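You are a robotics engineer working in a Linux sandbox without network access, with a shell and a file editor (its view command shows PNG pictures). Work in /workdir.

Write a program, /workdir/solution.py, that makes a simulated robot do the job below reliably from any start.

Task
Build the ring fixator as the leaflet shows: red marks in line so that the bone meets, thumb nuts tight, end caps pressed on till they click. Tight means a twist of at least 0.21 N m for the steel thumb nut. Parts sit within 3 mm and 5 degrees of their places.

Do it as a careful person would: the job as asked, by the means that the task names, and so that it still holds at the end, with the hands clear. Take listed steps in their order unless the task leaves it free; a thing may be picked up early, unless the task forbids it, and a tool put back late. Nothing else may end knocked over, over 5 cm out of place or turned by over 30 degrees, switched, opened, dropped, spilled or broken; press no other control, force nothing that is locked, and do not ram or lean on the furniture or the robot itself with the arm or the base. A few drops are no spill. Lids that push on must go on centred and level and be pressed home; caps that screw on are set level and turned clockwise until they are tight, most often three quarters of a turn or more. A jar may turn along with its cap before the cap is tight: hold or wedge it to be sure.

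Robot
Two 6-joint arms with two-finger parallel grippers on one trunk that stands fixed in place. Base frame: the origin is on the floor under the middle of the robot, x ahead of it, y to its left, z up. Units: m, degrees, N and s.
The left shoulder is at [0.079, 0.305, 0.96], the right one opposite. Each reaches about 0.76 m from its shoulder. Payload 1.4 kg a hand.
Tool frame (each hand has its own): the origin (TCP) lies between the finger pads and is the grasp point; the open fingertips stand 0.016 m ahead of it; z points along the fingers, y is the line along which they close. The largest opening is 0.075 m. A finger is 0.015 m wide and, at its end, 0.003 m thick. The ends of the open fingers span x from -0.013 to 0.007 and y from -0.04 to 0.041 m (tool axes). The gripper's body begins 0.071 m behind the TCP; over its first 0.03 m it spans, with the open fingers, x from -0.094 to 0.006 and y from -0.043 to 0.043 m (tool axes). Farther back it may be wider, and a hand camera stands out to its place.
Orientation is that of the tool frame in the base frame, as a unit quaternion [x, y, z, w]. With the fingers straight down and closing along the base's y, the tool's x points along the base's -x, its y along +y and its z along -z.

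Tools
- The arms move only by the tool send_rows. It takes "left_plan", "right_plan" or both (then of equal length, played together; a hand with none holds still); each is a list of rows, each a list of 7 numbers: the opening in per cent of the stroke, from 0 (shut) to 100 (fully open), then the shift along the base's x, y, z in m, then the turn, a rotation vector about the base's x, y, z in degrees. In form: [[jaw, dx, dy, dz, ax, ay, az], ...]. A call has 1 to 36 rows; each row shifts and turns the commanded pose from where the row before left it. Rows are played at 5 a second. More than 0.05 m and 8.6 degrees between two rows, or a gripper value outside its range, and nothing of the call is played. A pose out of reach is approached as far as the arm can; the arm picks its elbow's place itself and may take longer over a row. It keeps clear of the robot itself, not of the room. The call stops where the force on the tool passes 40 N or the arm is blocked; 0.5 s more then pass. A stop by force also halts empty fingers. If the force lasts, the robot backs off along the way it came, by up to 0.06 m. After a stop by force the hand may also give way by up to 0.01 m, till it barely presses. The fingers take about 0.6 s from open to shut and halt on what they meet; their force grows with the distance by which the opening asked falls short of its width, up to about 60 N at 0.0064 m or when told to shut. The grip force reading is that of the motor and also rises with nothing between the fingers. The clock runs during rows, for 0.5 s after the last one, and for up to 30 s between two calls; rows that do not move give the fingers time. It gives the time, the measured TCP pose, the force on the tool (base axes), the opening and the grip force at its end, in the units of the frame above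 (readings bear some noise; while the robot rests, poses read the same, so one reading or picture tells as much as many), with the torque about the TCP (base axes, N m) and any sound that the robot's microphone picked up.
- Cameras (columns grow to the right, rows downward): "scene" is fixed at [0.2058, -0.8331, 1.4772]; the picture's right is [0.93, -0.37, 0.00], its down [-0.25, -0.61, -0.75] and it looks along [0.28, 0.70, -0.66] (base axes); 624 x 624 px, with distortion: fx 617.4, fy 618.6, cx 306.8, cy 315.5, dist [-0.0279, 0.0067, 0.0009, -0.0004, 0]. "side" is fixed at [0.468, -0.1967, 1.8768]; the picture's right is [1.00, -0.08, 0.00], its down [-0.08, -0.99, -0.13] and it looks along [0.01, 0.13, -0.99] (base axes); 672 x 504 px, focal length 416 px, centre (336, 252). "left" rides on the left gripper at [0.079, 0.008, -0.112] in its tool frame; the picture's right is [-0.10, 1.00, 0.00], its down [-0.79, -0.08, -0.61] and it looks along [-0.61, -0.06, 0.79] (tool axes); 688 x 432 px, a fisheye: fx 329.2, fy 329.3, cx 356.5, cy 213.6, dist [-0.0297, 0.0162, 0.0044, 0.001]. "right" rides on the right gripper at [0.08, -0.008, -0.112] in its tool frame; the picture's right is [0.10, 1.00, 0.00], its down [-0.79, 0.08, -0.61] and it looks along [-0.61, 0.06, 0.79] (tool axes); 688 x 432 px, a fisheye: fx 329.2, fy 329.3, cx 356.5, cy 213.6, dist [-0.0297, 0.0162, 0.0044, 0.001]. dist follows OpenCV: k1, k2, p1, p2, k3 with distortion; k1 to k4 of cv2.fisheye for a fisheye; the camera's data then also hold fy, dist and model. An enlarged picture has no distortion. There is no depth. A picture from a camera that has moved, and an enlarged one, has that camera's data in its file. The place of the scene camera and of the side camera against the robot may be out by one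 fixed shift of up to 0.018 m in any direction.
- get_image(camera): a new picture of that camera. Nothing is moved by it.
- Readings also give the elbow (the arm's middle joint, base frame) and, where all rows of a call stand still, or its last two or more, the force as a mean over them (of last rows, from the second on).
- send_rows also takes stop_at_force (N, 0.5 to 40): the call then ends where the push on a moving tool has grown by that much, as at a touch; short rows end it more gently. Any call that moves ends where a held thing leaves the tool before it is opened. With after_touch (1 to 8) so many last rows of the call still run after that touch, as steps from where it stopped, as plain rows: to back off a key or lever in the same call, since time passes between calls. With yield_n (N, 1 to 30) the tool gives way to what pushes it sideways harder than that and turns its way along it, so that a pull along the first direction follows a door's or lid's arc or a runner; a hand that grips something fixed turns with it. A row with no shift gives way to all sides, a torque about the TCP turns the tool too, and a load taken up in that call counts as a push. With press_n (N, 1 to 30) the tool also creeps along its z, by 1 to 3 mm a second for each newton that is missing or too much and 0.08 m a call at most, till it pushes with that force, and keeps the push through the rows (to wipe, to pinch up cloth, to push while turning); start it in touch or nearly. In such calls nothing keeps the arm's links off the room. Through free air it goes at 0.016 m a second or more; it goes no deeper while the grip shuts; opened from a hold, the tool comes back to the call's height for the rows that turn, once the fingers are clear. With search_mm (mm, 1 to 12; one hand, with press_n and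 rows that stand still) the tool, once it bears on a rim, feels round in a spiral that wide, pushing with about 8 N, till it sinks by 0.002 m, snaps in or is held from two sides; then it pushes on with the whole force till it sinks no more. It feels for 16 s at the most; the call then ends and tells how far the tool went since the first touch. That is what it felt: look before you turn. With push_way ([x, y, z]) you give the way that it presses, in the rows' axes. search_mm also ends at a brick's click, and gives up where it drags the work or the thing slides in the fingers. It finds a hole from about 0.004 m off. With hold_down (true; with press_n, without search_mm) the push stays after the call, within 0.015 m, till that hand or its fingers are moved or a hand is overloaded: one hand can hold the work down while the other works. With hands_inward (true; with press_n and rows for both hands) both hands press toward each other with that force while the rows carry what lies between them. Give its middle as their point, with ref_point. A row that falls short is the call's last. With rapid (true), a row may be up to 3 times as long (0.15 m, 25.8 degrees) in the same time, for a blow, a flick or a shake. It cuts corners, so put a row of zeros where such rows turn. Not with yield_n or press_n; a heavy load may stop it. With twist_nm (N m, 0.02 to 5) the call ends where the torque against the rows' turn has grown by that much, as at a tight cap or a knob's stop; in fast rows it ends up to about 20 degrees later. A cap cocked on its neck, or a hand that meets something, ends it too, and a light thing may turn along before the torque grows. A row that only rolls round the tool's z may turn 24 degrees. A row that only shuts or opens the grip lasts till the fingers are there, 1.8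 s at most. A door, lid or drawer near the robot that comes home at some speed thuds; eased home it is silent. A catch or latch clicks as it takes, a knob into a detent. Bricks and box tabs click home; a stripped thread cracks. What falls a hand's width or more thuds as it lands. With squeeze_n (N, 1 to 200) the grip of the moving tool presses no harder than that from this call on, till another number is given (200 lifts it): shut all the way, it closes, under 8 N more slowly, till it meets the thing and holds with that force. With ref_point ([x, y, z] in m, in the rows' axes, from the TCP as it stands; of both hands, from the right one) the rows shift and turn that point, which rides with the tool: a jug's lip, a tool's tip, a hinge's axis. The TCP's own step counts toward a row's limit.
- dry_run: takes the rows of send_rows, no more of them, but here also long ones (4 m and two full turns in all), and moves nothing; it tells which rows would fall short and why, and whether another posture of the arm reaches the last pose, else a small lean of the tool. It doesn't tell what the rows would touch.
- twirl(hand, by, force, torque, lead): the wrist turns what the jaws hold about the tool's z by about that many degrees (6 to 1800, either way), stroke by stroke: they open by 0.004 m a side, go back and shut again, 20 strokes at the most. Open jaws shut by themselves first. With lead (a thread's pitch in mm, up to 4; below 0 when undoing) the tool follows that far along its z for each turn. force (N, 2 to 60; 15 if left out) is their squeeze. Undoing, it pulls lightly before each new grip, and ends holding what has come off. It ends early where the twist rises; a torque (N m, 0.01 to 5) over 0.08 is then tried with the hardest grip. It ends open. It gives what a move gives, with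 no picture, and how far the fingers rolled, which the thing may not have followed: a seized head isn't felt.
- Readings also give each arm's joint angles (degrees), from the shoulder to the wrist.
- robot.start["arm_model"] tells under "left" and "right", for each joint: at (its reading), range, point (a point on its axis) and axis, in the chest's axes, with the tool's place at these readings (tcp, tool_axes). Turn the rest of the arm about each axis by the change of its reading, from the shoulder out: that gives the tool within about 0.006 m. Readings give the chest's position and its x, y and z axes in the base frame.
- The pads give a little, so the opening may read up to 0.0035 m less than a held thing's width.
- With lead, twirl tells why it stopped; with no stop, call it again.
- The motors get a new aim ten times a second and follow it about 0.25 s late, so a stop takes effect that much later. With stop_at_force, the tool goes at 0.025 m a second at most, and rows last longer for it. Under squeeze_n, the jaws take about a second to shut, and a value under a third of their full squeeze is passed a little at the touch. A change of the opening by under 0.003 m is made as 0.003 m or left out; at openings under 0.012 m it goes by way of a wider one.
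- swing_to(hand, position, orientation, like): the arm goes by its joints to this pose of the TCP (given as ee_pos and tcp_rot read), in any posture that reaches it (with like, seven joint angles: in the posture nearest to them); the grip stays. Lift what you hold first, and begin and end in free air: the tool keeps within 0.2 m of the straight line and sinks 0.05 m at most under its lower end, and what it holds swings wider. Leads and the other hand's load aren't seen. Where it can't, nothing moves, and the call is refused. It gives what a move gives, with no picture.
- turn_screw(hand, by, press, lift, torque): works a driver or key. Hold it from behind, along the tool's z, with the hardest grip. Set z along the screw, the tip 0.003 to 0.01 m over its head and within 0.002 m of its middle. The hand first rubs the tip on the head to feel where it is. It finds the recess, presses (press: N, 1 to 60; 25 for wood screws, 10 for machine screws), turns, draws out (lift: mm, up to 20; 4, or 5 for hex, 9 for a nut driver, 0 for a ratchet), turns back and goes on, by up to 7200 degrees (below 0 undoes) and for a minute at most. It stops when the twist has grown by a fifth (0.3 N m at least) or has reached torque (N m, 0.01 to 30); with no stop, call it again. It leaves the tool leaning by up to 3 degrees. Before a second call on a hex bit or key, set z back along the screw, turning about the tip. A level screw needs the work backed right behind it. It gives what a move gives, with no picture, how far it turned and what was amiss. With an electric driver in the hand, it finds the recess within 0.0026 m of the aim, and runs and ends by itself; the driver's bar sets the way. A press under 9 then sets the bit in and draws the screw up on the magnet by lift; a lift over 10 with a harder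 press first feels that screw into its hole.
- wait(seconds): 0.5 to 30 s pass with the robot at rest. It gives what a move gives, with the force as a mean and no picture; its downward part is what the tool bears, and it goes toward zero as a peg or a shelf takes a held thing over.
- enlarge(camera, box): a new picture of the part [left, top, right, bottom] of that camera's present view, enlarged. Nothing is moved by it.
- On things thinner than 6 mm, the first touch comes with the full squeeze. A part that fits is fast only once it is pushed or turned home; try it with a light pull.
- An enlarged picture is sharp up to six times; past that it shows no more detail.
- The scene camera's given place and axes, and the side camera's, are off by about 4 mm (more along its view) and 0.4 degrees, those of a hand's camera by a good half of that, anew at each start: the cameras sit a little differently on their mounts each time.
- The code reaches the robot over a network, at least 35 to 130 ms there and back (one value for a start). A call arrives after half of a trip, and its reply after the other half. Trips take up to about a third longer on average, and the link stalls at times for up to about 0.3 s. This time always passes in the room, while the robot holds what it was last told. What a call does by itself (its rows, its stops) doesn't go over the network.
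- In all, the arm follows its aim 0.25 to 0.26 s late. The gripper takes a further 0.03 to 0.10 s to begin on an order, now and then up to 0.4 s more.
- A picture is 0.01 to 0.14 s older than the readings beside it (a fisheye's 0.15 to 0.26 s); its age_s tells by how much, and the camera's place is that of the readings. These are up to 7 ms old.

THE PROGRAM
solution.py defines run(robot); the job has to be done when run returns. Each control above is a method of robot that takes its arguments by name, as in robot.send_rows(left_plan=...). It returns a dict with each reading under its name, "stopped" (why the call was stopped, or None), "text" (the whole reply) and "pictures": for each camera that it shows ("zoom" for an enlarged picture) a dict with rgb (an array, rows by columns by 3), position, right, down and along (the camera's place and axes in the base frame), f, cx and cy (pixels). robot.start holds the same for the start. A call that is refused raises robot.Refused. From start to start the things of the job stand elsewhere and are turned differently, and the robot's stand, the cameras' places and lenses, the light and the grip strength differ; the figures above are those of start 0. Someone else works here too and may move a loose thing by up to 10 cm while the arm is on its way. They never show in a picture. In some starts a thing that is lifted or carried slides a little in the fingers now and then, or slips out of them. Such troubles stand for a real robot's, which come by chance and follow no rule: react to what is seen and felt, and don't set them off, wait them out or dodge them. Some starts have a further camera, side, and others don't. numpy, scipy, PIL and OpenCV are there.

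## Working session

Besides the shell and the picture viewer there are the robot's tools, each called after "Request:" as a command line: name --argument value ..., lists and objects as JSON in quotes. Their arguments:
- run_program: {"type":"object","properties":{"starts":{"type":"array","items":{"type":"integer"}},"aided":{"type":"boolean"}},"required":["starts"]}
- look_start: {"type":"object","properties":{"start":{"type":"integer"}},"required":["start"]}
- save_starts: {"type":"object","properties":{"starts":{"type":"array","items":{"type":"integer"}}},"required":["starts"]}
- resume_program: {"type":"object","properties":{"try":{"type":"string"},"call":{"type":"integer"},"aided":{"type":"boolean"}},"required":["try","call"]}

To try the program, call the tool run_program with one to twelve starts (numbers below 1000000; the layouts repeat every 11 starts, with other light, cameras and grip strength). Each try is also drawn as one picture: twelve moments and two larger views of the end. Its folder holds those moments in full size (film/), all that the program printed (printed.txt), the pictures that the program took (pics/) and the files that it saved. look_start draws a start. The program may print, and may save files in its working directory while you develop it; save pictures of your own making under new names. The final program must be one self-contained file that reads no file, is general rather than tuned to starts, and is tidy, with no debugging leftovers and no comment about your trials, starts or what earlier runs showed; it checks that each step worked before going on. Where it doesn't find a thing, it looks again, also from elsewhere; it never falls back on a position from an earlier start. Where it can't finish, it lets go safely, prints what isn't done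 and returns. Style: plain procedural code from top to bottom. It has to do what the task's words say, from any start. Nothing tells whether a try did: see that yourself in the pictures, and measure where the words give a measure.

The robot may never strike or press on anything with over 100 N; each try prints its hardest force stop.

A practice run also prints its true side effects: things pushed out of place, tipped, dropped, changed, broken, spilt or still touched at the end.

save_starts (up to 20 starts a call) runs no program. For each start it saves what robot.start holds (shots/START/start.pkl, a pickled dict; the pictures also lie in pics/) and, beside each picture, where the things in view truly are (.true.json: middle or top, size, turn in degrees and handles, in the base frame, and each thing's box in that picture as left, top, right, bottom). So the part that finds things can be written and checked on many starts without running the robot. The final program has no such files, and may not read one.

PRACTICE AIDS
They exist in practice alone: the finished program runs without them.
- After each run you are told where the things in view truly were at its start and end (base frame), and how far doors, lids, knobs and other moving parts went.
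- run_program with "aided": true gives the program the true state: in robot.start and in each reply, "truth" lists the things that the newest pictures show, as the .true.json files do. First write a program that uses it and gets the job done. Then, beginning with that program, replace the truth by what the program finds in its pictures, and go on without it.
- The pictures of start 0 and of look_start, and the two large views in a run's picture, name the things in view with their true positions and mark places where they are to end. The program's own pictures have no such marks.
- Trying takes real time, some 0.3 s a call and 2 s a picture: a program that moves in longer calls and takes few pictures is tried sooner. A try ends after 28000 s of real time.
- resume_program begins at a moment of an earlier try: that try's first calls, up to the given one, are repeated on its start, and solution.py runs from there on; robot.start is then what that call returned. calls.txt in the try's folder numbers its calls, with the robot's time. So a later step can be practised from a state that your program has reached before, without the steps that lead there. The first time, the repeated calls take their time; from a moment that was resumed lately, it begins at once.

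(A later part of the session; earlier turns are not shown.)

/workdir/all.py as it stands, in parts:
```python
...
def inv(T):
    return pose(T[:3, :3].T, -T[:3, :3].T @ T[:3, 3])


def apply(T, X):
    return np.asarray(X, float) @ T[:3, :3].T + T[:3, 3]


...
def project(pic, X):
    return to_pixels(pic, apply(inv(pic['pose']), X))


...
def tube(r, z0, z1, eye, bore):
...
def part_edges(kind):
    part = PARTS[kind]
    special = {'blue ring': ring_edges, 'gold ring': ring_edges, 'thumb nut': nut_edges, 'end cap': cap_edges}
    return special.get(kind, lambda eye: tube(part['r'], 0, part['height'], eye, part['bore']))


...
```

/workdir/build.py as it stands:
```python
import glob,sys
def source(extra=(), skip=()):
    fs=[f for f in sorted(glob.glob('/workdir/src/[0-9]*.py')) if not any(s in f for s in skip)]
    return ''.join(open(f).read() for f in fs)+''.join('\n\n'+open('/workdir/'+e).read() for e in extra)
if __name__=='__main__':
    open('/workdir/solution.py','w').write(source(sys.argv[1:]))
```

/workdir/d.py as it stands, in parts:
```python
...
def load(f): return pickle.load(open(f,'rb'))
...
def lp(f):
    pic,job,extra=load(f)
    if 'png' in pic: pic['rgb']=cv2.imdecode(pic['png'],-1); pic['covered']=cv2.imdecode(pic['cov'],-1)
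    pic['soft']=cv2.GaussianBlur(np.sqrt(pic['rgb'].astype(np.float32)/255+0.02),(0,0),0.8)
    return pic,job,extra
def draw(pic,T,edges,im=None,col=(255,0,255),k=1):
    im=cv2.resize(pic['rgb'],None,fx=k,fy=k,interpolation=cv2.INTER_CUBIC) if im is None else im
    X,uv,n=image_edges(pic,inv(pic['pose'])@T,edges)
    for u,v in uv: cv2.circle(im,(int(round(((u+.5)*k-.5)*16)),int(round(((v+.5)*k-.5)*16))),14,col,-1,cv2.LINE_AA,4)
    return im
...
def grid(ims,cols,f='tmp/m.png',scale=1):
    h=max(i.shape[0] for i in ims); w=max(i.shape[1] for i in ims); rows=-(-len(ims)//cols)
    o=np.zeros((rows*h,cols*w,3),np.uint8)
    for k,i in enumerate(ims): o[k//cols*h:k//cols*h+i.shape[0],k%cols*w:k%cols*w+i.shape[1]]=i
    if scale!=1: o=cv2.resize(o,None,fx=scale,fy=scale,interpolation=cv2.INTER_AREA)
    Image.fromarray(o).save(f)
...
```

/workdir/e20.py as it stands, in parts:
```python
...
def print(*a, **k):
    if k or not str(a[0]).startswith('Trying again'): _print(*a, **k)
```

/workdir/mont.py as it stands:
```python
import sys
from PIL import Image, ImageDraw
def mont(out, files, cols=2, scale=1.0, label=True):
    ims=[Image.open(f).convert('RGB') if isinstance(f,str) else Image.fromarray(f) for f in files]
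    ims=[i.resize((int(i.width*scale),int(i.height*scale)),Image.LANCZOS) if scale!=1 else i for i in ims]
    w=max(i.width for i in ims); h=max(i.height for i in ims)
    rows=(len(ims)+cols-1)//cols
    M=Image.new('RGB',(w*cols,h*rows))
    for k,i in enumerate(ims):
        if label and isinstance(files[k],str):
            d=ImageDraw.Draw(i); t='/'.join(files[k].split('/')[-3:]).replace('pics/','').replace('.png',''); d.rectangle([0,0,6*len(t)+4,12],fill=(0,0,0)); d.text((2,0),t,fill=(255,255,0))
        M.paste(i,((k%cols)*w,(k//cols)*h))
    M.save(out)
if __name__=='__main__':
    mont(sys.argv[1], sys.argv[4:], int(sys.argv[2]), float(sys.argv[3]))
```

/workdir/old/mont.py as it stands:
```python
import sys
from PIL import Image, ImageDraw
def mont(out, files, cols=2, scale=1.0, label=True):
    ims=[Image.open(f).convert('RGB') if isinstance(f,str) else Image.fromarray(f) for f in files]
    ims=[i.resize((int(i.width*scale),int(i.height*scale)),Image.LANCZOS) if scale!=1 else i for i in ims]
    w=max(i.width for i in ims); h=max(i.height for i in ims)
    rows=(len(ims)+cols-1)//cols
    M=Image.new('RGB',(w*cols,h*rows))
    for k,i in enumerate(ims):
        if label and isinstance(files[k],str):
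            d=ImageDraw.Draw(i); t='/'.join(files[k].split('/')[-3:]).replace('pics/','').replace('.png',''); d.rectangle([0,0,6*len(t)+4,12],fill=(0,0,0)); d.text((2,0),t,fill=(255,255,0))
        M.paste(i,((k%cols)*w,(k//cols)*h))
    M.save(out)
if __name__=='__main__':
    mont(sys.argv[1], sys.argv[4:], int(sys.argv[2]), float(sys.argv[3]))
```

Request:
run_program --starts '[95,96,97,98,99,100,101,102,103,104]'

```text
start 95: the program ran to its end; ended at 1570 s after 993 calls; force stops 0; side effects: none; picture: runs/034_start95/film.png
truly, at the start (base frame, m): fixator base middle [0.483, -0.05, 0.826], turned -90.0 degrees; blue fixator ring middle [0.531, 0.146, 0.788], turned -6.0 degrees; gold fixator ring middle [0.464, -0.254, 0.786], turned -178.0 degrees; long spacer middle [0.471, 0.331, 0.775], turned -98.0 degrees; short spacer middle [0.478, 0.386, 0.768], turned -98.0 degrees; steel collar middle [0.501, -0.403, 0.752], turned -81.0 degrees; long spacer middle [0.525, 0.324, 0.775], turned -98.0 degrees; short spacer middle [0.533, 0.378, 0.768], turned -98.0 degrees; steel collar middle [0.555, -0.394, 0.752], turned -81.0 degrees; long spacer middle [0.58, 0.316, 0.775], turned -98.0 degrees; short spacer middle [0.587, 0.371, 0.768], turned -98.0 degrees; steel collar middle [0.61, -0.386, 0.752], turned -81.0 degrees; steel thumb nut middle [0.509, -0.452, 0.755], turned -81.0 degrees; end cap middle [0.517, -0.502, 0.756], turned -81.0 degrees; steel thumb nut middle [0.563, -0.444, 0.755], turned -81.0 degrees; end cap middle [0.571, -0.493, 0.756], turned -81.0 degrees
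truly, at the end (base frame, m): fixator base middle [0.483, -0.05, 0.826], turned -90.0 degrees; blue fixator ring middle [0.483, -0.05, 0.816], turned -90.0 degrees; gold fixator ring middle [0.484, -0.05, 0.875], turned -90.0 degrees; long spacer middle [0.543, -0.051, 0.841], turned -68.0 degrees; short spacer middle [0.542, -0.05, 0.788], turned -91.0 degrees; steel collar middle [0.453, 0.002, 0.879], turned 39.0 degrees; long spacer middle [0.452, -0.102, 0.841], turned -79.0 degrees; short spacer middle [0.452, -0.102, 0.788], turned -84.0 degrees; steel collar middle [0.543, -0.05, 0.879], turned 13.0 degrees; long spacer middle [0.453, 0.002, 0.841], turned -100.0 degrees; short spacer middle [0.453, 0.002, 0.788], turned -122.0 degrees; steel collar middle [0.453, -0.102, 0.879], turned 23.0 degrees; steel thumb nut middle [0.453, 0.002, 0.891], turned 15.0 degrees; end cap middle [0.543, -0.05, 0.911], turned 37.0 degrees; steel thumb nut middle [0.453, -0.102, 0.891], turned 9.0 degrees; end cap middle [0.453, 0.002, 0.911], turned 26.0 degrees
The fixator is built.
calls 993 clock 1569.5

start 96: the program ran to its end; ended at 1846 s after 1098 calls; force stops 0; side effects: none; picture: runs/034_start96/film.png
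truly, at the start (base frame, m): fixator base middle [0.533, 0.1, 0.826], turned -90.0 degrees; blue fixator ring middle [0.548, 0.3, 0.788], turned -35.0 degrees; gold fixator ring middle [0.593, -0.094, 0.786], turned -165.0 degrees; long spacer middle [0.507, 0.459, 0.775], turned -94.0 degrees; short spacer middle [0.511, 0.513, 0.768], turned -94.0 degrees; steel collar middle [0.463, -0.239, 0.752], turned -111.0 degrees; long spacer middle [0.562, 0.454, 0.775], turned -94.0 degrees; short spacer middle [0.566, 0.509, 0.768], turned -94.0 degrees; steel collar middle [0.514, -0.259, 0.752], turned -111.0 degrees; long spacer middle [0.617, 0.45, 0.775], turned -94.0 degrees; short spacer middle [0.621, 0.505, 0.768], turned -94.0 degrees; steel collar middle [0.566, -0.279, 0.752], turned -111.0 degrees; steel thumb nut middle [0.445, -0.286, 0.755], turned -111.0 degrees; end cap middle [0.427, -0.333, 0.756], turned -111.0 degrees; steel thumb nut middle [0.496, -0.306, 0.755], turned -111.0 degrees; end cap middle [0.478, -0.352, 0.756], turned -111.0 degrees
truly, at the end (base frame, m): fixator base middle [0.533, 0.1, 0.826], turned -90.0 degrees; blue fixator ring middle [0.533, 0.1, 0.816], turned -90.0 degrees; gold fixator ring middle [0.533, 0.099, 0.875], turned -90.0 degrees; long spacer middle [0.593, 0.1, 0.841], turned -70.0 degrees; short spacer middle [0.592, 0.099, 0.788], turned -86.0 degrees; steel collar middle [0.592, 0.1, 0.879], turned -127.0 degrees; long spacer middle [0.503, 0.152, 0.841], turned -101.0 degrees; short spacer middle [0.504, 0.152, 0.788], turned -105.0 degrees; steel collar middle [0.503, 0.152, 0.879], turned -11.0 degrees; long spacer middle [0.503, 0.048, 0.841], turned -130.0 degrees; short spacer middle [0.502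, 0.048, 0.788], turned -149.0 degrees; steel collar middle [0.503, 0.048, 0.879], turned -13.0 degrees; steel thumb nut middle [0.503, 0.152, 0.891], turned -43.0 degrees; end cap middle [0.503, 0.048, 0.911], turned 3.0 degrees; steel thumb nut middle [0.593, 0.1, 0.891], turned 69.0 degrees; end cap middle [0.593, 0.1, 0.911], turned -23.0 degrees
The fixator is built.
calls 1098 clock 1846.4

start 97: the program ran to its end; ended at 1286 s after 659 calls; force stops 0; side effects: none; picture: runs/034_start97/film.png
truly, at the start (base frame, m): fixator base middle [0.533, 0.0, 0.826], turned -90.0 degrees; blue fixator ring middle [0.548, 0.2, 0.788], turned -35.0 degrees; gold fixator ring middle [0.529, -0.235, 0.786], turned -165.0 degrees; long spacer middle [0.46, 0.368, 0.775], turned -93.0 degrees; short spacer middle [0.463, 0.423, 0.768], turned -93.0 degrees; steel collar middle [0.498, -0.377, 0.752], turned -83.0 degrees; long spacer middle [0.514, 0.365, 0.775], turned -93.0 degrees; short spacer middle [0.517, 0.42, 0.768], turned -93.0 degrees; steel collar middle [0.552, -0.371, 0.752], turned -83.0 degrees; long spacer middle [0.569, 0.362, 0.775], turned -93.0 degrees; short spacer middle [0.572, 0.417, 0.768], turned -93.0 degrees; steel collar middle [0.607, -0.364, 0.752], turned -83.0 degrees; steel thumb nut middle [0.503, -0.427, 0.755], turned -83.0 degrees; end cap middle [0.509, -0.477, 0.756], turned -83.0 degrees; steel thumb nut middle [0.558, -0.42, 0.755], turned -83.0 degrees; end cap middle [0.564, -0.47, 0.756], turned -83.0 degrees
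truly, at the end (base frame, m): fixator base middle [0.533, 0.0, 0.826], turned -90.0 degrees; blue fixator ring middle [0.533, 0.0, 0.816], turned -90.0 degrees; gold fixator ring middle [0.533, 0.0, 0.875], turned -90.0 degrees; long spacer middle [0.503, 0.051, 0.841], turned -58.0 degrees; short spacer middle [0.503, -0.052, 0.788], turned -153.0 degrees; steel collar middle [0.529, -0.396, 0.756], turned 167.0 degrees; long spacer middle [0.503, -0.053, 0.841], turned -71.0 degrees; short spacer middle [0.592, 0.0, 0.788], turned -66.0 degrees; steel collar middle [0.594, 0.0, 0.879], turned 24.0 degrees; long spacer middle [0.593, -0.001, 0.841], turned -62.0 degrees; short spacer middle [0.502, 0.052, 0.788], turned -98.0 degrees; steel collar middle [0.502, 0.052, 0.879], turned 14.0 degrees; steel thumb nut middle [0.503, -0.427, 0.755], turned -83.0 degrees; end cap middle [0.509, -0.477, 0.756], turned -83.0 degrees; steel thumb nut middle [0.558, -0.42, 0.755], turned -83.0 degrees; end cap middle [0.564, -0.47, 0.756], turned -83.0 degrees
Trying again: the part has slipped out of the fingers.
Trying again: the part has slipped out of the fingers.
Stopped: no collar is to be found that can be brought to its place. Not done: collar, thumb nut, thumb nut, thumb nut, end cap, end cap, end cap.
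calls 659 clock 1285.6

start 98: the program ran to its end; ended at 1686 s after 1039 calls; force stops 0; side effects: none; picture: runs/034_start98/film.png
truly, at the start (base frame, m): fixator base middle [0.533, 0.2, 0.826], turned -90.0 degrees; blue fixator ring middle [0.446, 0.397, 0.788], turned -70.0 degrees; gold fixator ring middle [0.522, 0.011, 0.786], turned -169.0 degrees; long spacer middle [0.424, 0.578, 0.775], turned -85.0 degrees; short spacer middle [0.419, 0.633, 0.768], turned -85.0 degrees; steel collar middle [0.46, -0.152, 0.752], turned -83.0 degrees; long spacer middle [0.479, 0.583, 0.775], turned -85.0 degrees; short spacer middle [0.474, 0.638, 0.768], turned -85.0 degrees; steel collar middle [0.515, -0.145, 0.752], turned -83.0 degrees; long spacer middle [0.533, 0.588, 0.775], turned -85.0 degrees; short spacer middle [0.529, 0.642, 0.768], turned -85.0 degrees; steel collar middle [0.569, -0.138, 0.752], turned -83.0 degrees; steel thumb nut middle [0.466, -0.201, 0.755], turned -83.0 degrees; end cap middle [0.472, -0.251, 0.756], turned -83.0 degrees; steel thumb nut middle [0.521, -0.194, 0.755], turned -83.0 degrees; end cap middle [0.527, -0.244, 0.756], turned -83.0 degrees
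truly, at the end (base frame, m): fixator base middle [0.533, 0.2, 0.826], turned -90.0 degrees; blue fixator ring middle [0.533, 0.199, 0.816], turned -90.0 degrees; gold fixator ring middle [0.533, 0.2, 0.875], turned -90.0 degrees; long spacer middle [0.503, 0.148, 0.841], turned 172.0 degrees; short spacer middle [0.503, 0.147, 0.788], turned -174.0 degrees; steel collar middle [0.593, 0.199, 0.879], turned -55.0 degrees; long spacer middle [0.503, 0.252, 0.841], turned -147.0 degrees; short spacer middle [0.593, 0.199, 0.788], turned -132.0 degrees; steel collar middle [0.503, 0.252, 0.879], turned 3.0 degrees; long spacer middle [0.593, 0.199, 0.841], turned -86.0 degrees; short spacer middle [0.503, 0.252, 0.788], turned -141.0 degrees; steel collar middle [0.502, 0.148, 0.879], turned -19.0 degrees; steel thumb nut middle [0.593, 0.199, 0.891], turned -117.0 degrees; end cap middle [0.593, 0.199, 0.911], turned -89.0 degrees; steel thumb nut middle [0.503, 0.252, 0.891], turned -142.0 degrees; end cap middle [0.503, 0.252, 0.911], turned 106.0 degrees
The fixator is built.
calls 1039 clock 1686.4

start 99: the program ran to its end; ended at 1640 s after 1034 calls; force stops 0; side effects: none; picture: runs/034_start99/film.png
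truly, at the start (base frame, m): fixator base middle [0.533, -0.1, 0.826], turned -90.0 degrees; blue fixator ring middle [0.548, 0.1, 0.788], turned -35.0 degrees; gold fixator ring middle [0.484, -0.293, 0.786], turned -177.0 degrees; long spacer middle [0.448, 0.313, 0.775], turned -118.0 degrees; short spacer middle [0.473, 0.361, 0.768], turned -118.0 degrees; steel collar middle [0.488, -0.435, 0.752], turned -102.0 degrees; long spacer middle [0.496, 0.287, 0.775], turned -118.0 degrees; short spacer middle [0.522, 0.335, 0.768], turned -118.0 degrees; steel collar middle [0.542, -0.446, 0.752], turned -102.0 degrees; long spacer middle [0.545, 0.261, 0.775], turned -118.0 degrees; short spacer middle [0.57, 0.31, 0.768], turned -118.0 degrees; steel collar middle [0.596, -0.457, 0.752], turned -102.0 degrees; steel thumb nut middle [0.478, -0.484, 0.755], turned -102.0 degrees; end cap middle [0.468, -0.533, 0.756], turned -102.0 degrees; steel thumb nut middle [0.532, -0.495, 0.755], turned -102.0 degrees; end cap middle [0.522, -0.544, 0.756], turned -102.0 degrees
truly, at the end (base frame, m): fixator base middle [0.533, -0.1, 0.826], turned -90.0 degrees; blue fixator ring middle [0.533, -0.1, 0.816], turned -91.0 degrees; gold fixator ring middle [0.532, -0.101, 0.875], turned -90.0 degrees; long spacer middle [0.503, -0.153, 0.841], turned 152.0 degrees; short spacer middle [0.503, -0.153, 0.788], turned -124.0 degrees; steel collar middle [0.502, -0.048, 0.879], turned 19.0 degrees; long spacer middle [0.503, -0.048, 0.841], turned -88.0 degrees; short spacer middle [0.503, -0.049, 0.788], turned -69.0 degrees; steel collar middle [0.592, -0.1, 0.879], turned -2.0 degrees; long spacer middle [0.593, -0.1, 0.841], turned -107.0 degrees; short spacer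 middle [0.592, -0.101, 0.788], turned -78.0 degrees; steel collar middle [0.502, -0.152, 0.879], turned -61.0 degrees; steel thumb nut middle [0.502, -0.152, 0.891], turned -58.0 degrees; end cap middle [0.593, -0.1, 0.911], turned 18.0 degrees; steel thumb nut middle [0.503, -0.048, 0.891], turned -68.0 degrees; end cap middle [0.502, -0.152, 0.911], turned -35.0 degrees
The fixator is built.
calls 1034 clock 1640.2

start 100: the program ran to its end; ended at 1663 s after 1026 calls; force stops 0; side effects: none; picture: runs/034_start100/film.png
truly, at the start (base frame, m): fixator base middle [0.433, 0.2, 0.826], turned -90.0 degrees; blue fixator ring middle [0.449, 0.4, 0.788], turned -35.0 degrees; gold fixator ring middle [0.555, -0.011, 0.786], turned -161.0 degrees; long spacer middle [0.472, 0.578, 0.775], turned -94.0 degrees; short spacer middle [0.476, 0.632, 0.768], turned -94.0 degrees; steel collar middle [0.281, -0.145, 0.752], turned -89.0 degrees; long spacer middle [0.527, 0.574, 0.775], turned -94.0 degrees; short spacer middle [0.531, 0.628, 0.768], turned -94.0 degrees; steel collar middle [0.336, -0.144, 0.752], turned -89.0 degrees; long spacer middle [0.582, 0.57, 0.775], turned -94.0 degrees; short spacer middle [0.586, 0.624, 0.768], turned -94.0 degrees; steel collar middle [0.391, -0.143, 0.752], turned -89.0 degrees; steel thumb nut middle [0.282, -0.195, 0.755], turned -89.0 degrees; end cap middle [0.283, -0.245, 0.756], turned -89.0 degrees; steel thumb nut middle [0.337, -0.194, 0.755], turned -89.0 degrees; end cap middle [0.337, -0.244, 0.756], turned -89.0 degrees
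truly, at the end (base frame, m): fixator base middle [0.433, 0.2, 0.826], turned -90.0 degrees; blue fixator ring middle [0.434, 0.199, 0.816], turned -90.0 degrees; gold fixator ring middle [0.433, 0.199, 0.875], turned -90.0 degrees; long spacer middle [0.493, 0.199, 0.841], turned -153.0 degrees; short spacer middle [0.493, 0.2, 0.788], turned -151.0 degrees; steel collar middle [0.403, 0.148, 0.879], turned -75.0 degrees; long spacer middle [0.403, 0.252, 0.841], turned -135.0 degrees; short spacer middle [0.403, 0.252, 0.788], turned 179.0 degrees; steel collar middle [0.403, 0.252, 0.879], turned -73.0 degrees; long spacer middle [0.403, 0.148, 0.841], turned -173.0 degrees; short spacer middle [0.403, 0.148, 0.788], turned 168.0 degrees; steel collar middle [0.493, 0.199, 0.879], turned -19.0 degrees; steel thumb nut middle [0.403, 0.148, 0.891], turned -109.0 degrees; end cap middle [0.403, 0.252, 0.911], turned -71.0 degrees; steel thumb nut middle [0.403, 0.252, 0.891], turned -101.0 degrees; end cap middle [0.493, 0.199, 0.911], turned -74.0 degrees
Trying again: the thumb nut is not where it was.
The fixator is built.
calls 1026 clock 1662.9

start 101: the program ran to its end; ended at 1844 s after 1161 calls; force stops 0; side effects: none; picture: runs/034_start101/film.png
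truly, at the start (base frame, m): fixator base middle [0.578, -0.054, 0.826], turned -90.0 degrees; blue fixator ring middle [0.62, 0.159, 0.788], turned -11.0 degrees; gold fixator ring middle [0.487, -0.275, 0.786], turned -178.0 degrees; long spacer middle [0.495, 0.304, 0.775], turned -56.0 degrees; short spacer middle [0.464, 0.35, 0.768], turned -56.0 degrees; steel collar middle [0.509, -0.398, 0.752], turned -95.0 degrees; long spacer middle [0.541, 0.335, 0.775], turned -56.0 degrees; short spacer middle [0.51, 0.38, 0.768], turned -56.0 degrees; steel collar middle [0.564, -0.402, 0.752], turned -95.0 degrees; long spacer middle [0.586, 0.366, 0.775], turned -56.0 degrees; short spacer middle [0.556, 0.411, 0.768], turned -56.0 degrees; steel collar middle [0.619, -0.407, 0.752], turned -95.0 degrees; steel thumb nut middle [0.505, -0.448, 0.755], turned -95.0 degrees; end cap middle [0.501, -0.498, 0.756], turned -95.0 degrees; steel thumb nut middle [0.56, -0.452, 0.755], turned -95.0 degrees; end cap middle [0.556, -0.502, 0.756], turned -95.0 degrees
truly, at the end (base frame, m): fixator base middle [0.578, -0.054, 0.826], turned -90.0 degrees; blue fixator ring middle [0.578, -0.053, 0.816], turned -89.0 degrees; gold fixator ring middle [0.577, -0.054, 0.875], turned -90.0 degrees; long spacer middle [0.638, -0.054, 0.841], turned -55.0 degrees; short spacer middle [0.548, -0.106, 0.788], turned -151.0 degrees; steel collar middle [0.637, -0.053, 0.879], turned -46.0 degrees; long spacer middle [0.547, -0.002, 0.841], turned -29.0 degrees; short spacer middle [0.547, -0.002, 0.788], turned -20.0 degrees; steel collar middle [0.548, -0.105, 0.879], turned 6.0 degrees; long spacer middle [0.547, -0.106, 0.841], turned -45.0 degrees; short spacer middle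 [0.637, -0.053, 0.788], turned -80.0 degrees; steel collar middle [0.547, -0.002, 0.879], turned -8.0 degrees; steel thumb nut middle [0.548, -0.106, 0.891], turned -65.0 degrees; end cap middle [0.638, -0.053, 0.911], turned -20.0 degrees; steel thumb nut middle [0.547, -0.002, 0.891], turned -14.0 degrees; end cap middle [0.548, -0.106, 0.911], turned -26.0 degrees
The fixator is built.
calls 1161 clock 1843.8

start 102: the program ran to its end; ended at 1865 s after 1136 calls; force stops 0; side effects: none; picture: runs/034_start102/film.png
truly, at the start (base frame, m): fixator base middle [0.533, 0.0, 0.826], turned -90.0 degrees; blue fixator ring middle [0.601, 0.207, 0.788], turned -17.0 degrees; gold fixator ring middle [0.578, -0.231, 0.786], turned -172.0 degrees; long spacer middle [0.418, 0.349, 0.775], turned -75.0 degrees; short spacer middle [0.403, 0.402, 0.768], turned -75.0 degrees; steel collar middle [0.463, -0.38, 0.752], turned -84.0 degrees; long spacer middle [0.471, 0.363, 0.775], turned -75.0 degrees; short spacer middle [0.456, 0.416, 0.768], turned -75.0 degrees; steel collar middle [0.518, -0.375, 0.752], turned -84.0 degrees; long spacer middle [0.524, 0.378, 0.775], turned -75.0 degrees; short spacer middle [0.509, 0.431, 0.768], turned -75.0 degrees; steel collar middle [0.573, -0.37, 0.752], turned -84.0 degrees; steel thumb nut middle [0.468, -0.43, 0.755], turned -84.0 degrees; end cap middle [0.473, -0.48, 0.756], turned -84.0 degrees; steel thumb nut middle [0.523, -0.425, 0.755], turned -84.0 degrees; end cap middle [0.528, -0.475, 0.756], turned -84.0 degrees
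truly, at the end (base frame, m): fixator base middle [0.533, 0.0, 0.826], turned -90.0 degrees; blue fixator ring middle [0.533, 0.0, 0.816], turned -90.0 degrees; gold fixator ring middle [0.534, 0.0, 0.875], turned -90.0 degrees; long spacer middle [0.503, 0.051, 0.841], turned 168.0 degrees; short spacer middle [0.503, 0.052, 0.788], turned 168.0 degrees; steel collar middle [0.503, 0.052, 0.879], turned 35.0 degrees; long spacer middle [0.503, -0.052, 0.841], turned -58.0 degrees; short spacer middle [0.502, -0.052, 0.788], turned -61.0 degrees; steel collar middle [0.593, 0.0, 0.879], turned 23.0 degrees; long spacer middle [0.592, 0.0, 0.841], turned -48.0 degrees; short spacer middle [0.592, 0.0, 0.788], turned -101.0 degrees; steel collar middle [0.502, -0.052, 0.879], turned 14.0 degrees; steel thumb nut middle [0.503, -0.052, 0.891], turned -36.0 degrees; end cap middle [0.593, 0.0, 0.911], turned 39.0 degrees; steel thumb nut middle [0.503, 0.052, 0.891], turned 1.0 degrees; end cap middle [0.503, 0.052, 0.911], turned 42.0 degrees
The fixator is built.
calls 1136 clock 1865.2

start 103: the program ran to its end; ended at 1960 s after 1256 calls; force stops 0; side effects: none; picture: runs/034_start103/film.png
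truly, at the start (base frame, m): fixator base middle [0.533, 0.0, 0.826], turned -90.0 degrees; blue fixator ring middle [0.657, 0.206, 0.788], turned -5.0 degrees; gold fixator ring middle [0.652, -0.21, 0.786], turned -166.0 degrees; long spacer middle [0.37, 0.297, 0.775], turned -111.0 degrees; short spacer middle [0.389, 0.348, 0.768], turned -111.0 degrees; steel collar middle [0.405, -0.37, 0.752], turned -86.0 degrees; long spacer middle [0.421, 0.277, 0.775], turned -111.0 degrees; short spacer middle [0.441, 0.328, 0.768], turned -111.0 degrees; steel collar middle [0.459, -0.367, 0.752], turned -86.0 degrees; long spacer middle [0.473, 0.257, 0.775], turned -111.0 degrees; short spacer middle [0.492, 0.309, 0.768], turned -111.0 degrees; steel collar middle [0.514, -0.363, 0.752], turned -86.0 degrees; steel thumb nut middle [0.408, -0.42, 0.755], turned -86.0 degrees; end cap middle [0.411, -0.47, 0.756], turned -86.0 degrees; steel thumb nut middle [0.463, -0.416, 0.755], turned -86.0 degrees; end cap middle [0.466, -0.466, 0.756], turned -86.0 degrees
truly, at the end (base frame, m): fixator base middle [0.533, 0.0, 0.826], turned -90.0 degrees; blue fixator ring middle [0.534, 0.0, 0.816], turned -90.0 degrees; gold fixator ring middle [0.533, 0.0, 0.875], turned -91.0 degrees; long spacer middle [0.502, -0.052, 0.841], turned 144.0 degrees; short spacer middle [0.503, -0.052, 0.788], turned 145.0 degrees; steel collar middle [0.502, -0.052, 0.879], turned 17.0 degrees; long spacer middle [0.592, -0.001, 0.841], turned -87.0 degrees; short spacer middle [0.503, 0.052, 0.788], turned -93.0 degrees; steel collar middle [0.592, 0.0, 0.879], turned 19.0 degrees; long spacer middle [0.503, 0.052, 0.841], turned -64.0 degrees; short spacer middle [0.593, -0.001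, 0.788], turned -71.0 degrees; steel collar middle [0.503, 0.052, 0.879], turned 29.0 degrees; steel thumb nut middle [0.503, 0.052, 0.891], turned -3.0 degrees; end cap middle [0.503, 0.052, 0.911], turned 50.0 degrees; steel thumb nut middle [0.502, -0.052, 0.891], turned -14.0 degrees; end cap middle [0.593, 0.0, 0.911], turned 39.0 degrees
Trying again: the end cap is not where it was.
The fixator is built.
calls 1256 clock 1959.9

start 104: the program ran to its end; ended at 1956 s after 1237 calls; force stops 0; side effects: none; picture: runs/034_start104/film.png
truly, at the start (base frame, m): fixator base middle [0.55, -0.004, 0.826], turned -88.0 degrees; blue fixator ring middle [0.548, 0.2, 0.788], turned -35.0 degrees; gold fixator ring middle [0.508, -0.207, 0.786], turned -160.0 degrees; long spacer middle [0.485, 0.394, 0.775], turned -105.0 degrees; short spacer middle [0.5, 0.447, 0.768], turned -105.0 degrees; steel collar middle [0.451, -0.356, 0.752], turned -93.0 degrees; long spacer middle [0.538, 0.379, 0.775], turned -105.0 degrees; short spacer middle [0.553, 0.432, 0.768], turned -105.0 degrees; steel collar middle [0.506, -0.359, 0.752], turned -93.0 degrees; long spacer middle [0.591, 0.365, 0.775], turned -105.0 degrees; short spacer middle [0.606, 0.418, 0.768], turned -105.0 degrees; steel collar middle [0.561, -0.361, 0.752], turned -93.0 degrees; steel thumb nut middle [0.449, -0.406, 0.755], turned -93.0 degrees; end cap middle [0.447, -0.456, 0.756], turned -93.0 degrees; steel thumb nut middle [0.504, -0.409, 0.755], turned -93.0 degrees; end cap middle [0.502, -0.459, 0.756], turned -93.0 degrees
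truly, at the end (base frame, m): fixator base middle [0.55, -0.003, 0.826], turned -88.0 degrees; blue fixator ring middle [0.55, -0.003, 0.816], turned -88.0 degrees; gold fixator ring middle [0.549, -0.004, 0.875], turned -88.0 degrees; long spacer middle [0.522, -0.057, 0.841], turned -90.0 degrees; short spacer middle [0.609, -0.001, 0.788], turned -124.0 degrees; steel collar middle [0.521, -0.056, 0.879], turned -7.0 degrees; long spacer middle [0.61, -0.001, 0.841], turned -79.0 degrees; short spacer middle [0.518, 0.048, 0.788], turned -90.0 degrees; steel collar middle [0.609, -0.001, 0.879], turned -29.0 degrees; long spacer middle [0.518, 0.047, 0.841], turned -100.0 degrees; short spacer middle [0.521, -0.057, 0.788], turned -103.0 degrees; steel collar middle [0.518, 0.048, 0.879], turned 17.0 degrees; steel thumb nut middle [0.522, -0.056, 0.891], turned -44.0 degrees; end cap middle [0.522, -0.056, 0.911], turned 0.0 degrees; steel thumb nut middle [0.518, 0.047, 0.891], turned -6.0 degrees; end cap middle [0.61, -0.001, 0.911], turned 21.0 degrees
The fixator is built.
calls 1237 clock 1956.3
```

```bash
cd /workdir; grep -n "!!" runs/034_start97/trace.txt | cut -c1-150; awk -F'[][ ]' '$2>=380' runs/034_start97/trace.txt | grep -v " frame\| hold\|unsettled" | cut -c1-200 | head -40
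```

```text
30:[104 166s] !! Mishap in play: the part has slipped out of the fingers
162:[385 601s] !! Mishap in play: the part has slipped out of the fingers
292:[658 1282s] !! Unfinished in find_way: no collar is to be found that can be brought to its place
[382 593s]  locate 0.98 [ 0.3  1.9 -0. ] colour 1.00
[384 596s]  picked F [-1.  -0.2 -0.8] Tq [0.01 0.03 0.01] op 15.8
[385 601s] STOPPED: stopped in row 18 (right hand): the held thing left the tool; the commanded pose is now the measured one
[385 601s] HEARD: thud, thud
[385 601s] !! Mishap in play: the part has slipped out of the fingers
[385 601s] >> recover
[385 601s] >> empty_hands
[391 606s]  height 0.17 None colour 0.38
[394 609s]  height 0.18 None colour 1.00
[397 612s]  height 0.25 None colour 0.75
[400 617s]  height 0.09 None colour 0.12
[403 622s]  height 0.37 None colour 0.42
[403 622s] >> look_again
[405 626s] spot [ 0.5012 -0.385   0.7593] [('end cap', 0.95), ('end cap', 0.95), ('end cap', 0.91), ('thumb nut', 0.88), ('thumb nut', 0.87)]
[407 631s] spot [ 0.5012 -0.385   0.7593] [('end cap', 0.91), ('thumb nut', 0.87)]
[409 636s] spot [ 0.5012 -0.385   0.7593] [('end cap', 0.95), ('end cap', 0.93), ('end cap', 0.92), ('thumb nut', 0.87), ('thumb nut', 0.86), ('thumb nut', 0.82), ('collar', 0.81)]
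[411 642s] spot [ 0.5012 -0.385   0.7593] [('end cap', 0.94), ('end cap', 0.93), ('thumb nut', 0.82)]
[413 646s] spot [ 0.42   -0.4045  0.7593] [('end cap', 0.94)]
[415 650s] spot [ 0.6    -0.4045  0.7593] [('end cap', 0.94), ('end cap', 0.93), ('end cap', 0.91), ('thumb nut', 0.9), ('collar', 0.87), ('thumb nut', 0.85), ('thumb nut', 0.83)]
[417 655s] spot [ 0.6    -0.2045  0.7593] []
[419 659s] spot [ 0.42   -0.2045  0.7593] []
[422 668s] spot [0.42   0.1955 0.7593] []
[424 672s] spot [0.6    0.1955 0.7593] []
[426 676s] spot [0.6    0.3955 0.7593] []
[428 680s] spot [0.42   0.3955 0.7593] []
[430 684s] spot [0.42   0.3955 0.7593] []
[432 687s] spot [0.6    0.3955 0.7593] []
[434 691s] spot [0.6    0.1955 0.7593] []
[436 695s] spot [0.42   0.1955 0.7593] []
[439 705s] spot [ 0.42   -0.2045  0.7593] []
[441 708s] spot [ 0.6    -0.2045  0.7593] [('collar', 0.82)]
[443 713s] spot [ 0.6    -0.4045  0.7593] [('end cap', 0.95), ('end cap', 0.94), ('end cap', 0.93), ('collar', 0.91), ('thumb nut', 0.87), ('thumb nut', 0.86), ('thumb nut', 0.82)]
[445 718s] spot [ 0.42   -0.4045  0.7593] [('end cap', 0.96), ('thumb nut', 0.75)]
[448 730s] spot [ 0.26   -0.3045  0.7593] []
[451 742s] spot [ 0.3    -0.0645  0.7593] []
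[454 753s] spot [0.3    0.0555 0.7593] []
[457 766s] spot [0.26   0.2955 0.7593] []
[460 776s] spot [0.32   0.5555 0.7593] []
[462 780s] spot [0.52   0.5755 0.7593] []
[464 784s] spot [0.74   0.3155 0.7593] []
```

```bash
cd /workdir && cat > t74.py <<'EOF'
from d import *
import sys
ims=[]
for n in (405,409,411,415,443,445):
    pic,job,ex=lp('runs/034_start97/p_%04d_spot.pkl'%n)
    u,v=project(pic,np.array([0.529,-0.4005,0.756])).astype(int)
    im=np.pad(pic['rgb'],((100,100),(100,100),(0,0)))[v:v+200,u:u+200]
    ims.append(cv2.resize(im,None,fx=2,fy=2,interpolation=cv2.INTER_CUBIC))
grid(ims,3)
EOF
python3 t74.py; cat e20.py
```

```text
RNG = np.random.default_rng(); LEFT = {'short spacer': 3, 'long spacer': 3, 'blue ring': 1, 'gold ring': 1, 'collar': 1, 'end cap': 3}
_pick, _line = pick_up, line_up
def pick_up(job, way):
    _pick(job, way); kind = way['thing']['kind']
    if LEFT.get(kind, 0) > 0 and is_upright(way['start']) and RNG.random() < 0.6: LEFT[kind] -= 1; DBG['slip'] = way['arm']['hand'] + '_plan'
def line_up(job, way, rod):
    mouth = _line(job, way, rod); e = polar(RNG.uniform(0.001, 0.0022), RNG.random() * 6.28)
    say(' error put in', mm(e)); return shifted(mouth, e)
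class Slipper:
    def __init__(s, r): s._r = r; s.start = r.start; s.Refused = r.Refused
    def __getattr__(s, name): return getattr(s._r, name)
    def send_rows(s, **kw):
        key = DBG.get('slip')
        if key not in kw or len(kw[key]) < 11: return s._r.send_rows(**kw)
        DBG['slip'] = None; k = int(RNG.integers(3, 10)); rows = kw[key]
        say('SLIP at row', k)
        r = s._r.send_rows(**{key: rows[:k - 2] + [[100] + r[1:] for r in rows[k - 2:k + 1]] + [[100] + [0] * 6] * 3 + [[0] * 7] * 8})
        return dict(r, stopped='slip put in')
def main(robot):
    job = new_job(Slipper(robot))
    steps = [(kind, rod) for kind in PARTS for rod in ([None] if 'ring' in kind else [0] if kind == 'thumb nut' else range(3))]
    try: build(job, steps); print('built')
    except Unfinished as e: print('Stopped', e, steps[0]); empty_hands(job)
    for arm in job['arms'].values(): park(job, arm)
_print = print
def print(*a, **k):
    if k or not str(a[0]).startswith('Trying again'): _print(*a, **k)
```

View /workdir/tmp/m.png

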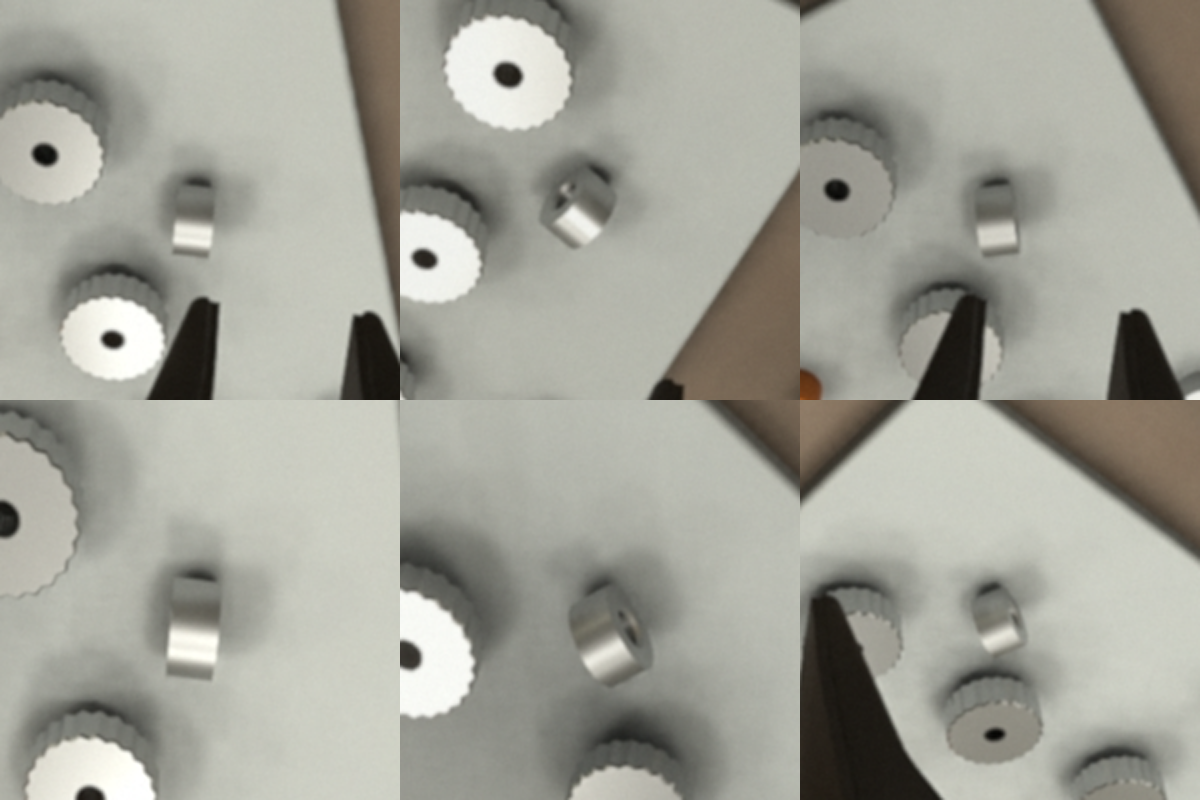

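```bash
cd /workdir && python3 - <<'EOF'
from d import *
fs=[]
for f in sorted(glob.glob('runs/034_start{96,98,101}/p_*_hold.pkl'.replace('{96,98,101}','*'))):
    pic,job,ex=load(f)
    for a in job['arms'].values():
        if a['load'] and a['load']['kind']=='thumb nut':
            e=apply(inv(ex['T']),pic['pose'][:3,3]); fs.append((round(np.degrees(np.arcsin(e[2]/np.linalg.norm(e)))),f))
fs.sort(); print(len(fs),fs[0],fs[len(fs)//2],fs[-1])
ims=[]
for el,f in (fs[0],fs[4],fs[len(fs)//2]):
    pic,job,ex=lp(f); im=draw(pic,ex['T'],part_edges('thumb nut'))
    im=draw(pic,ex['T'],lambda eye: tube(0.007,0,0.005,eye,0.00316),im,(0,255,0)); ims.append(im)
grid(ims,3,scale=0.8)
EOF
```

```text
72 (12, 'runs/034_start98/p_0603_hold.pkl') (27, 'runs/034_start100/p_0438_hold.pkl') (28, 'runs/034_start96/p_0852_hold.pkl')
```

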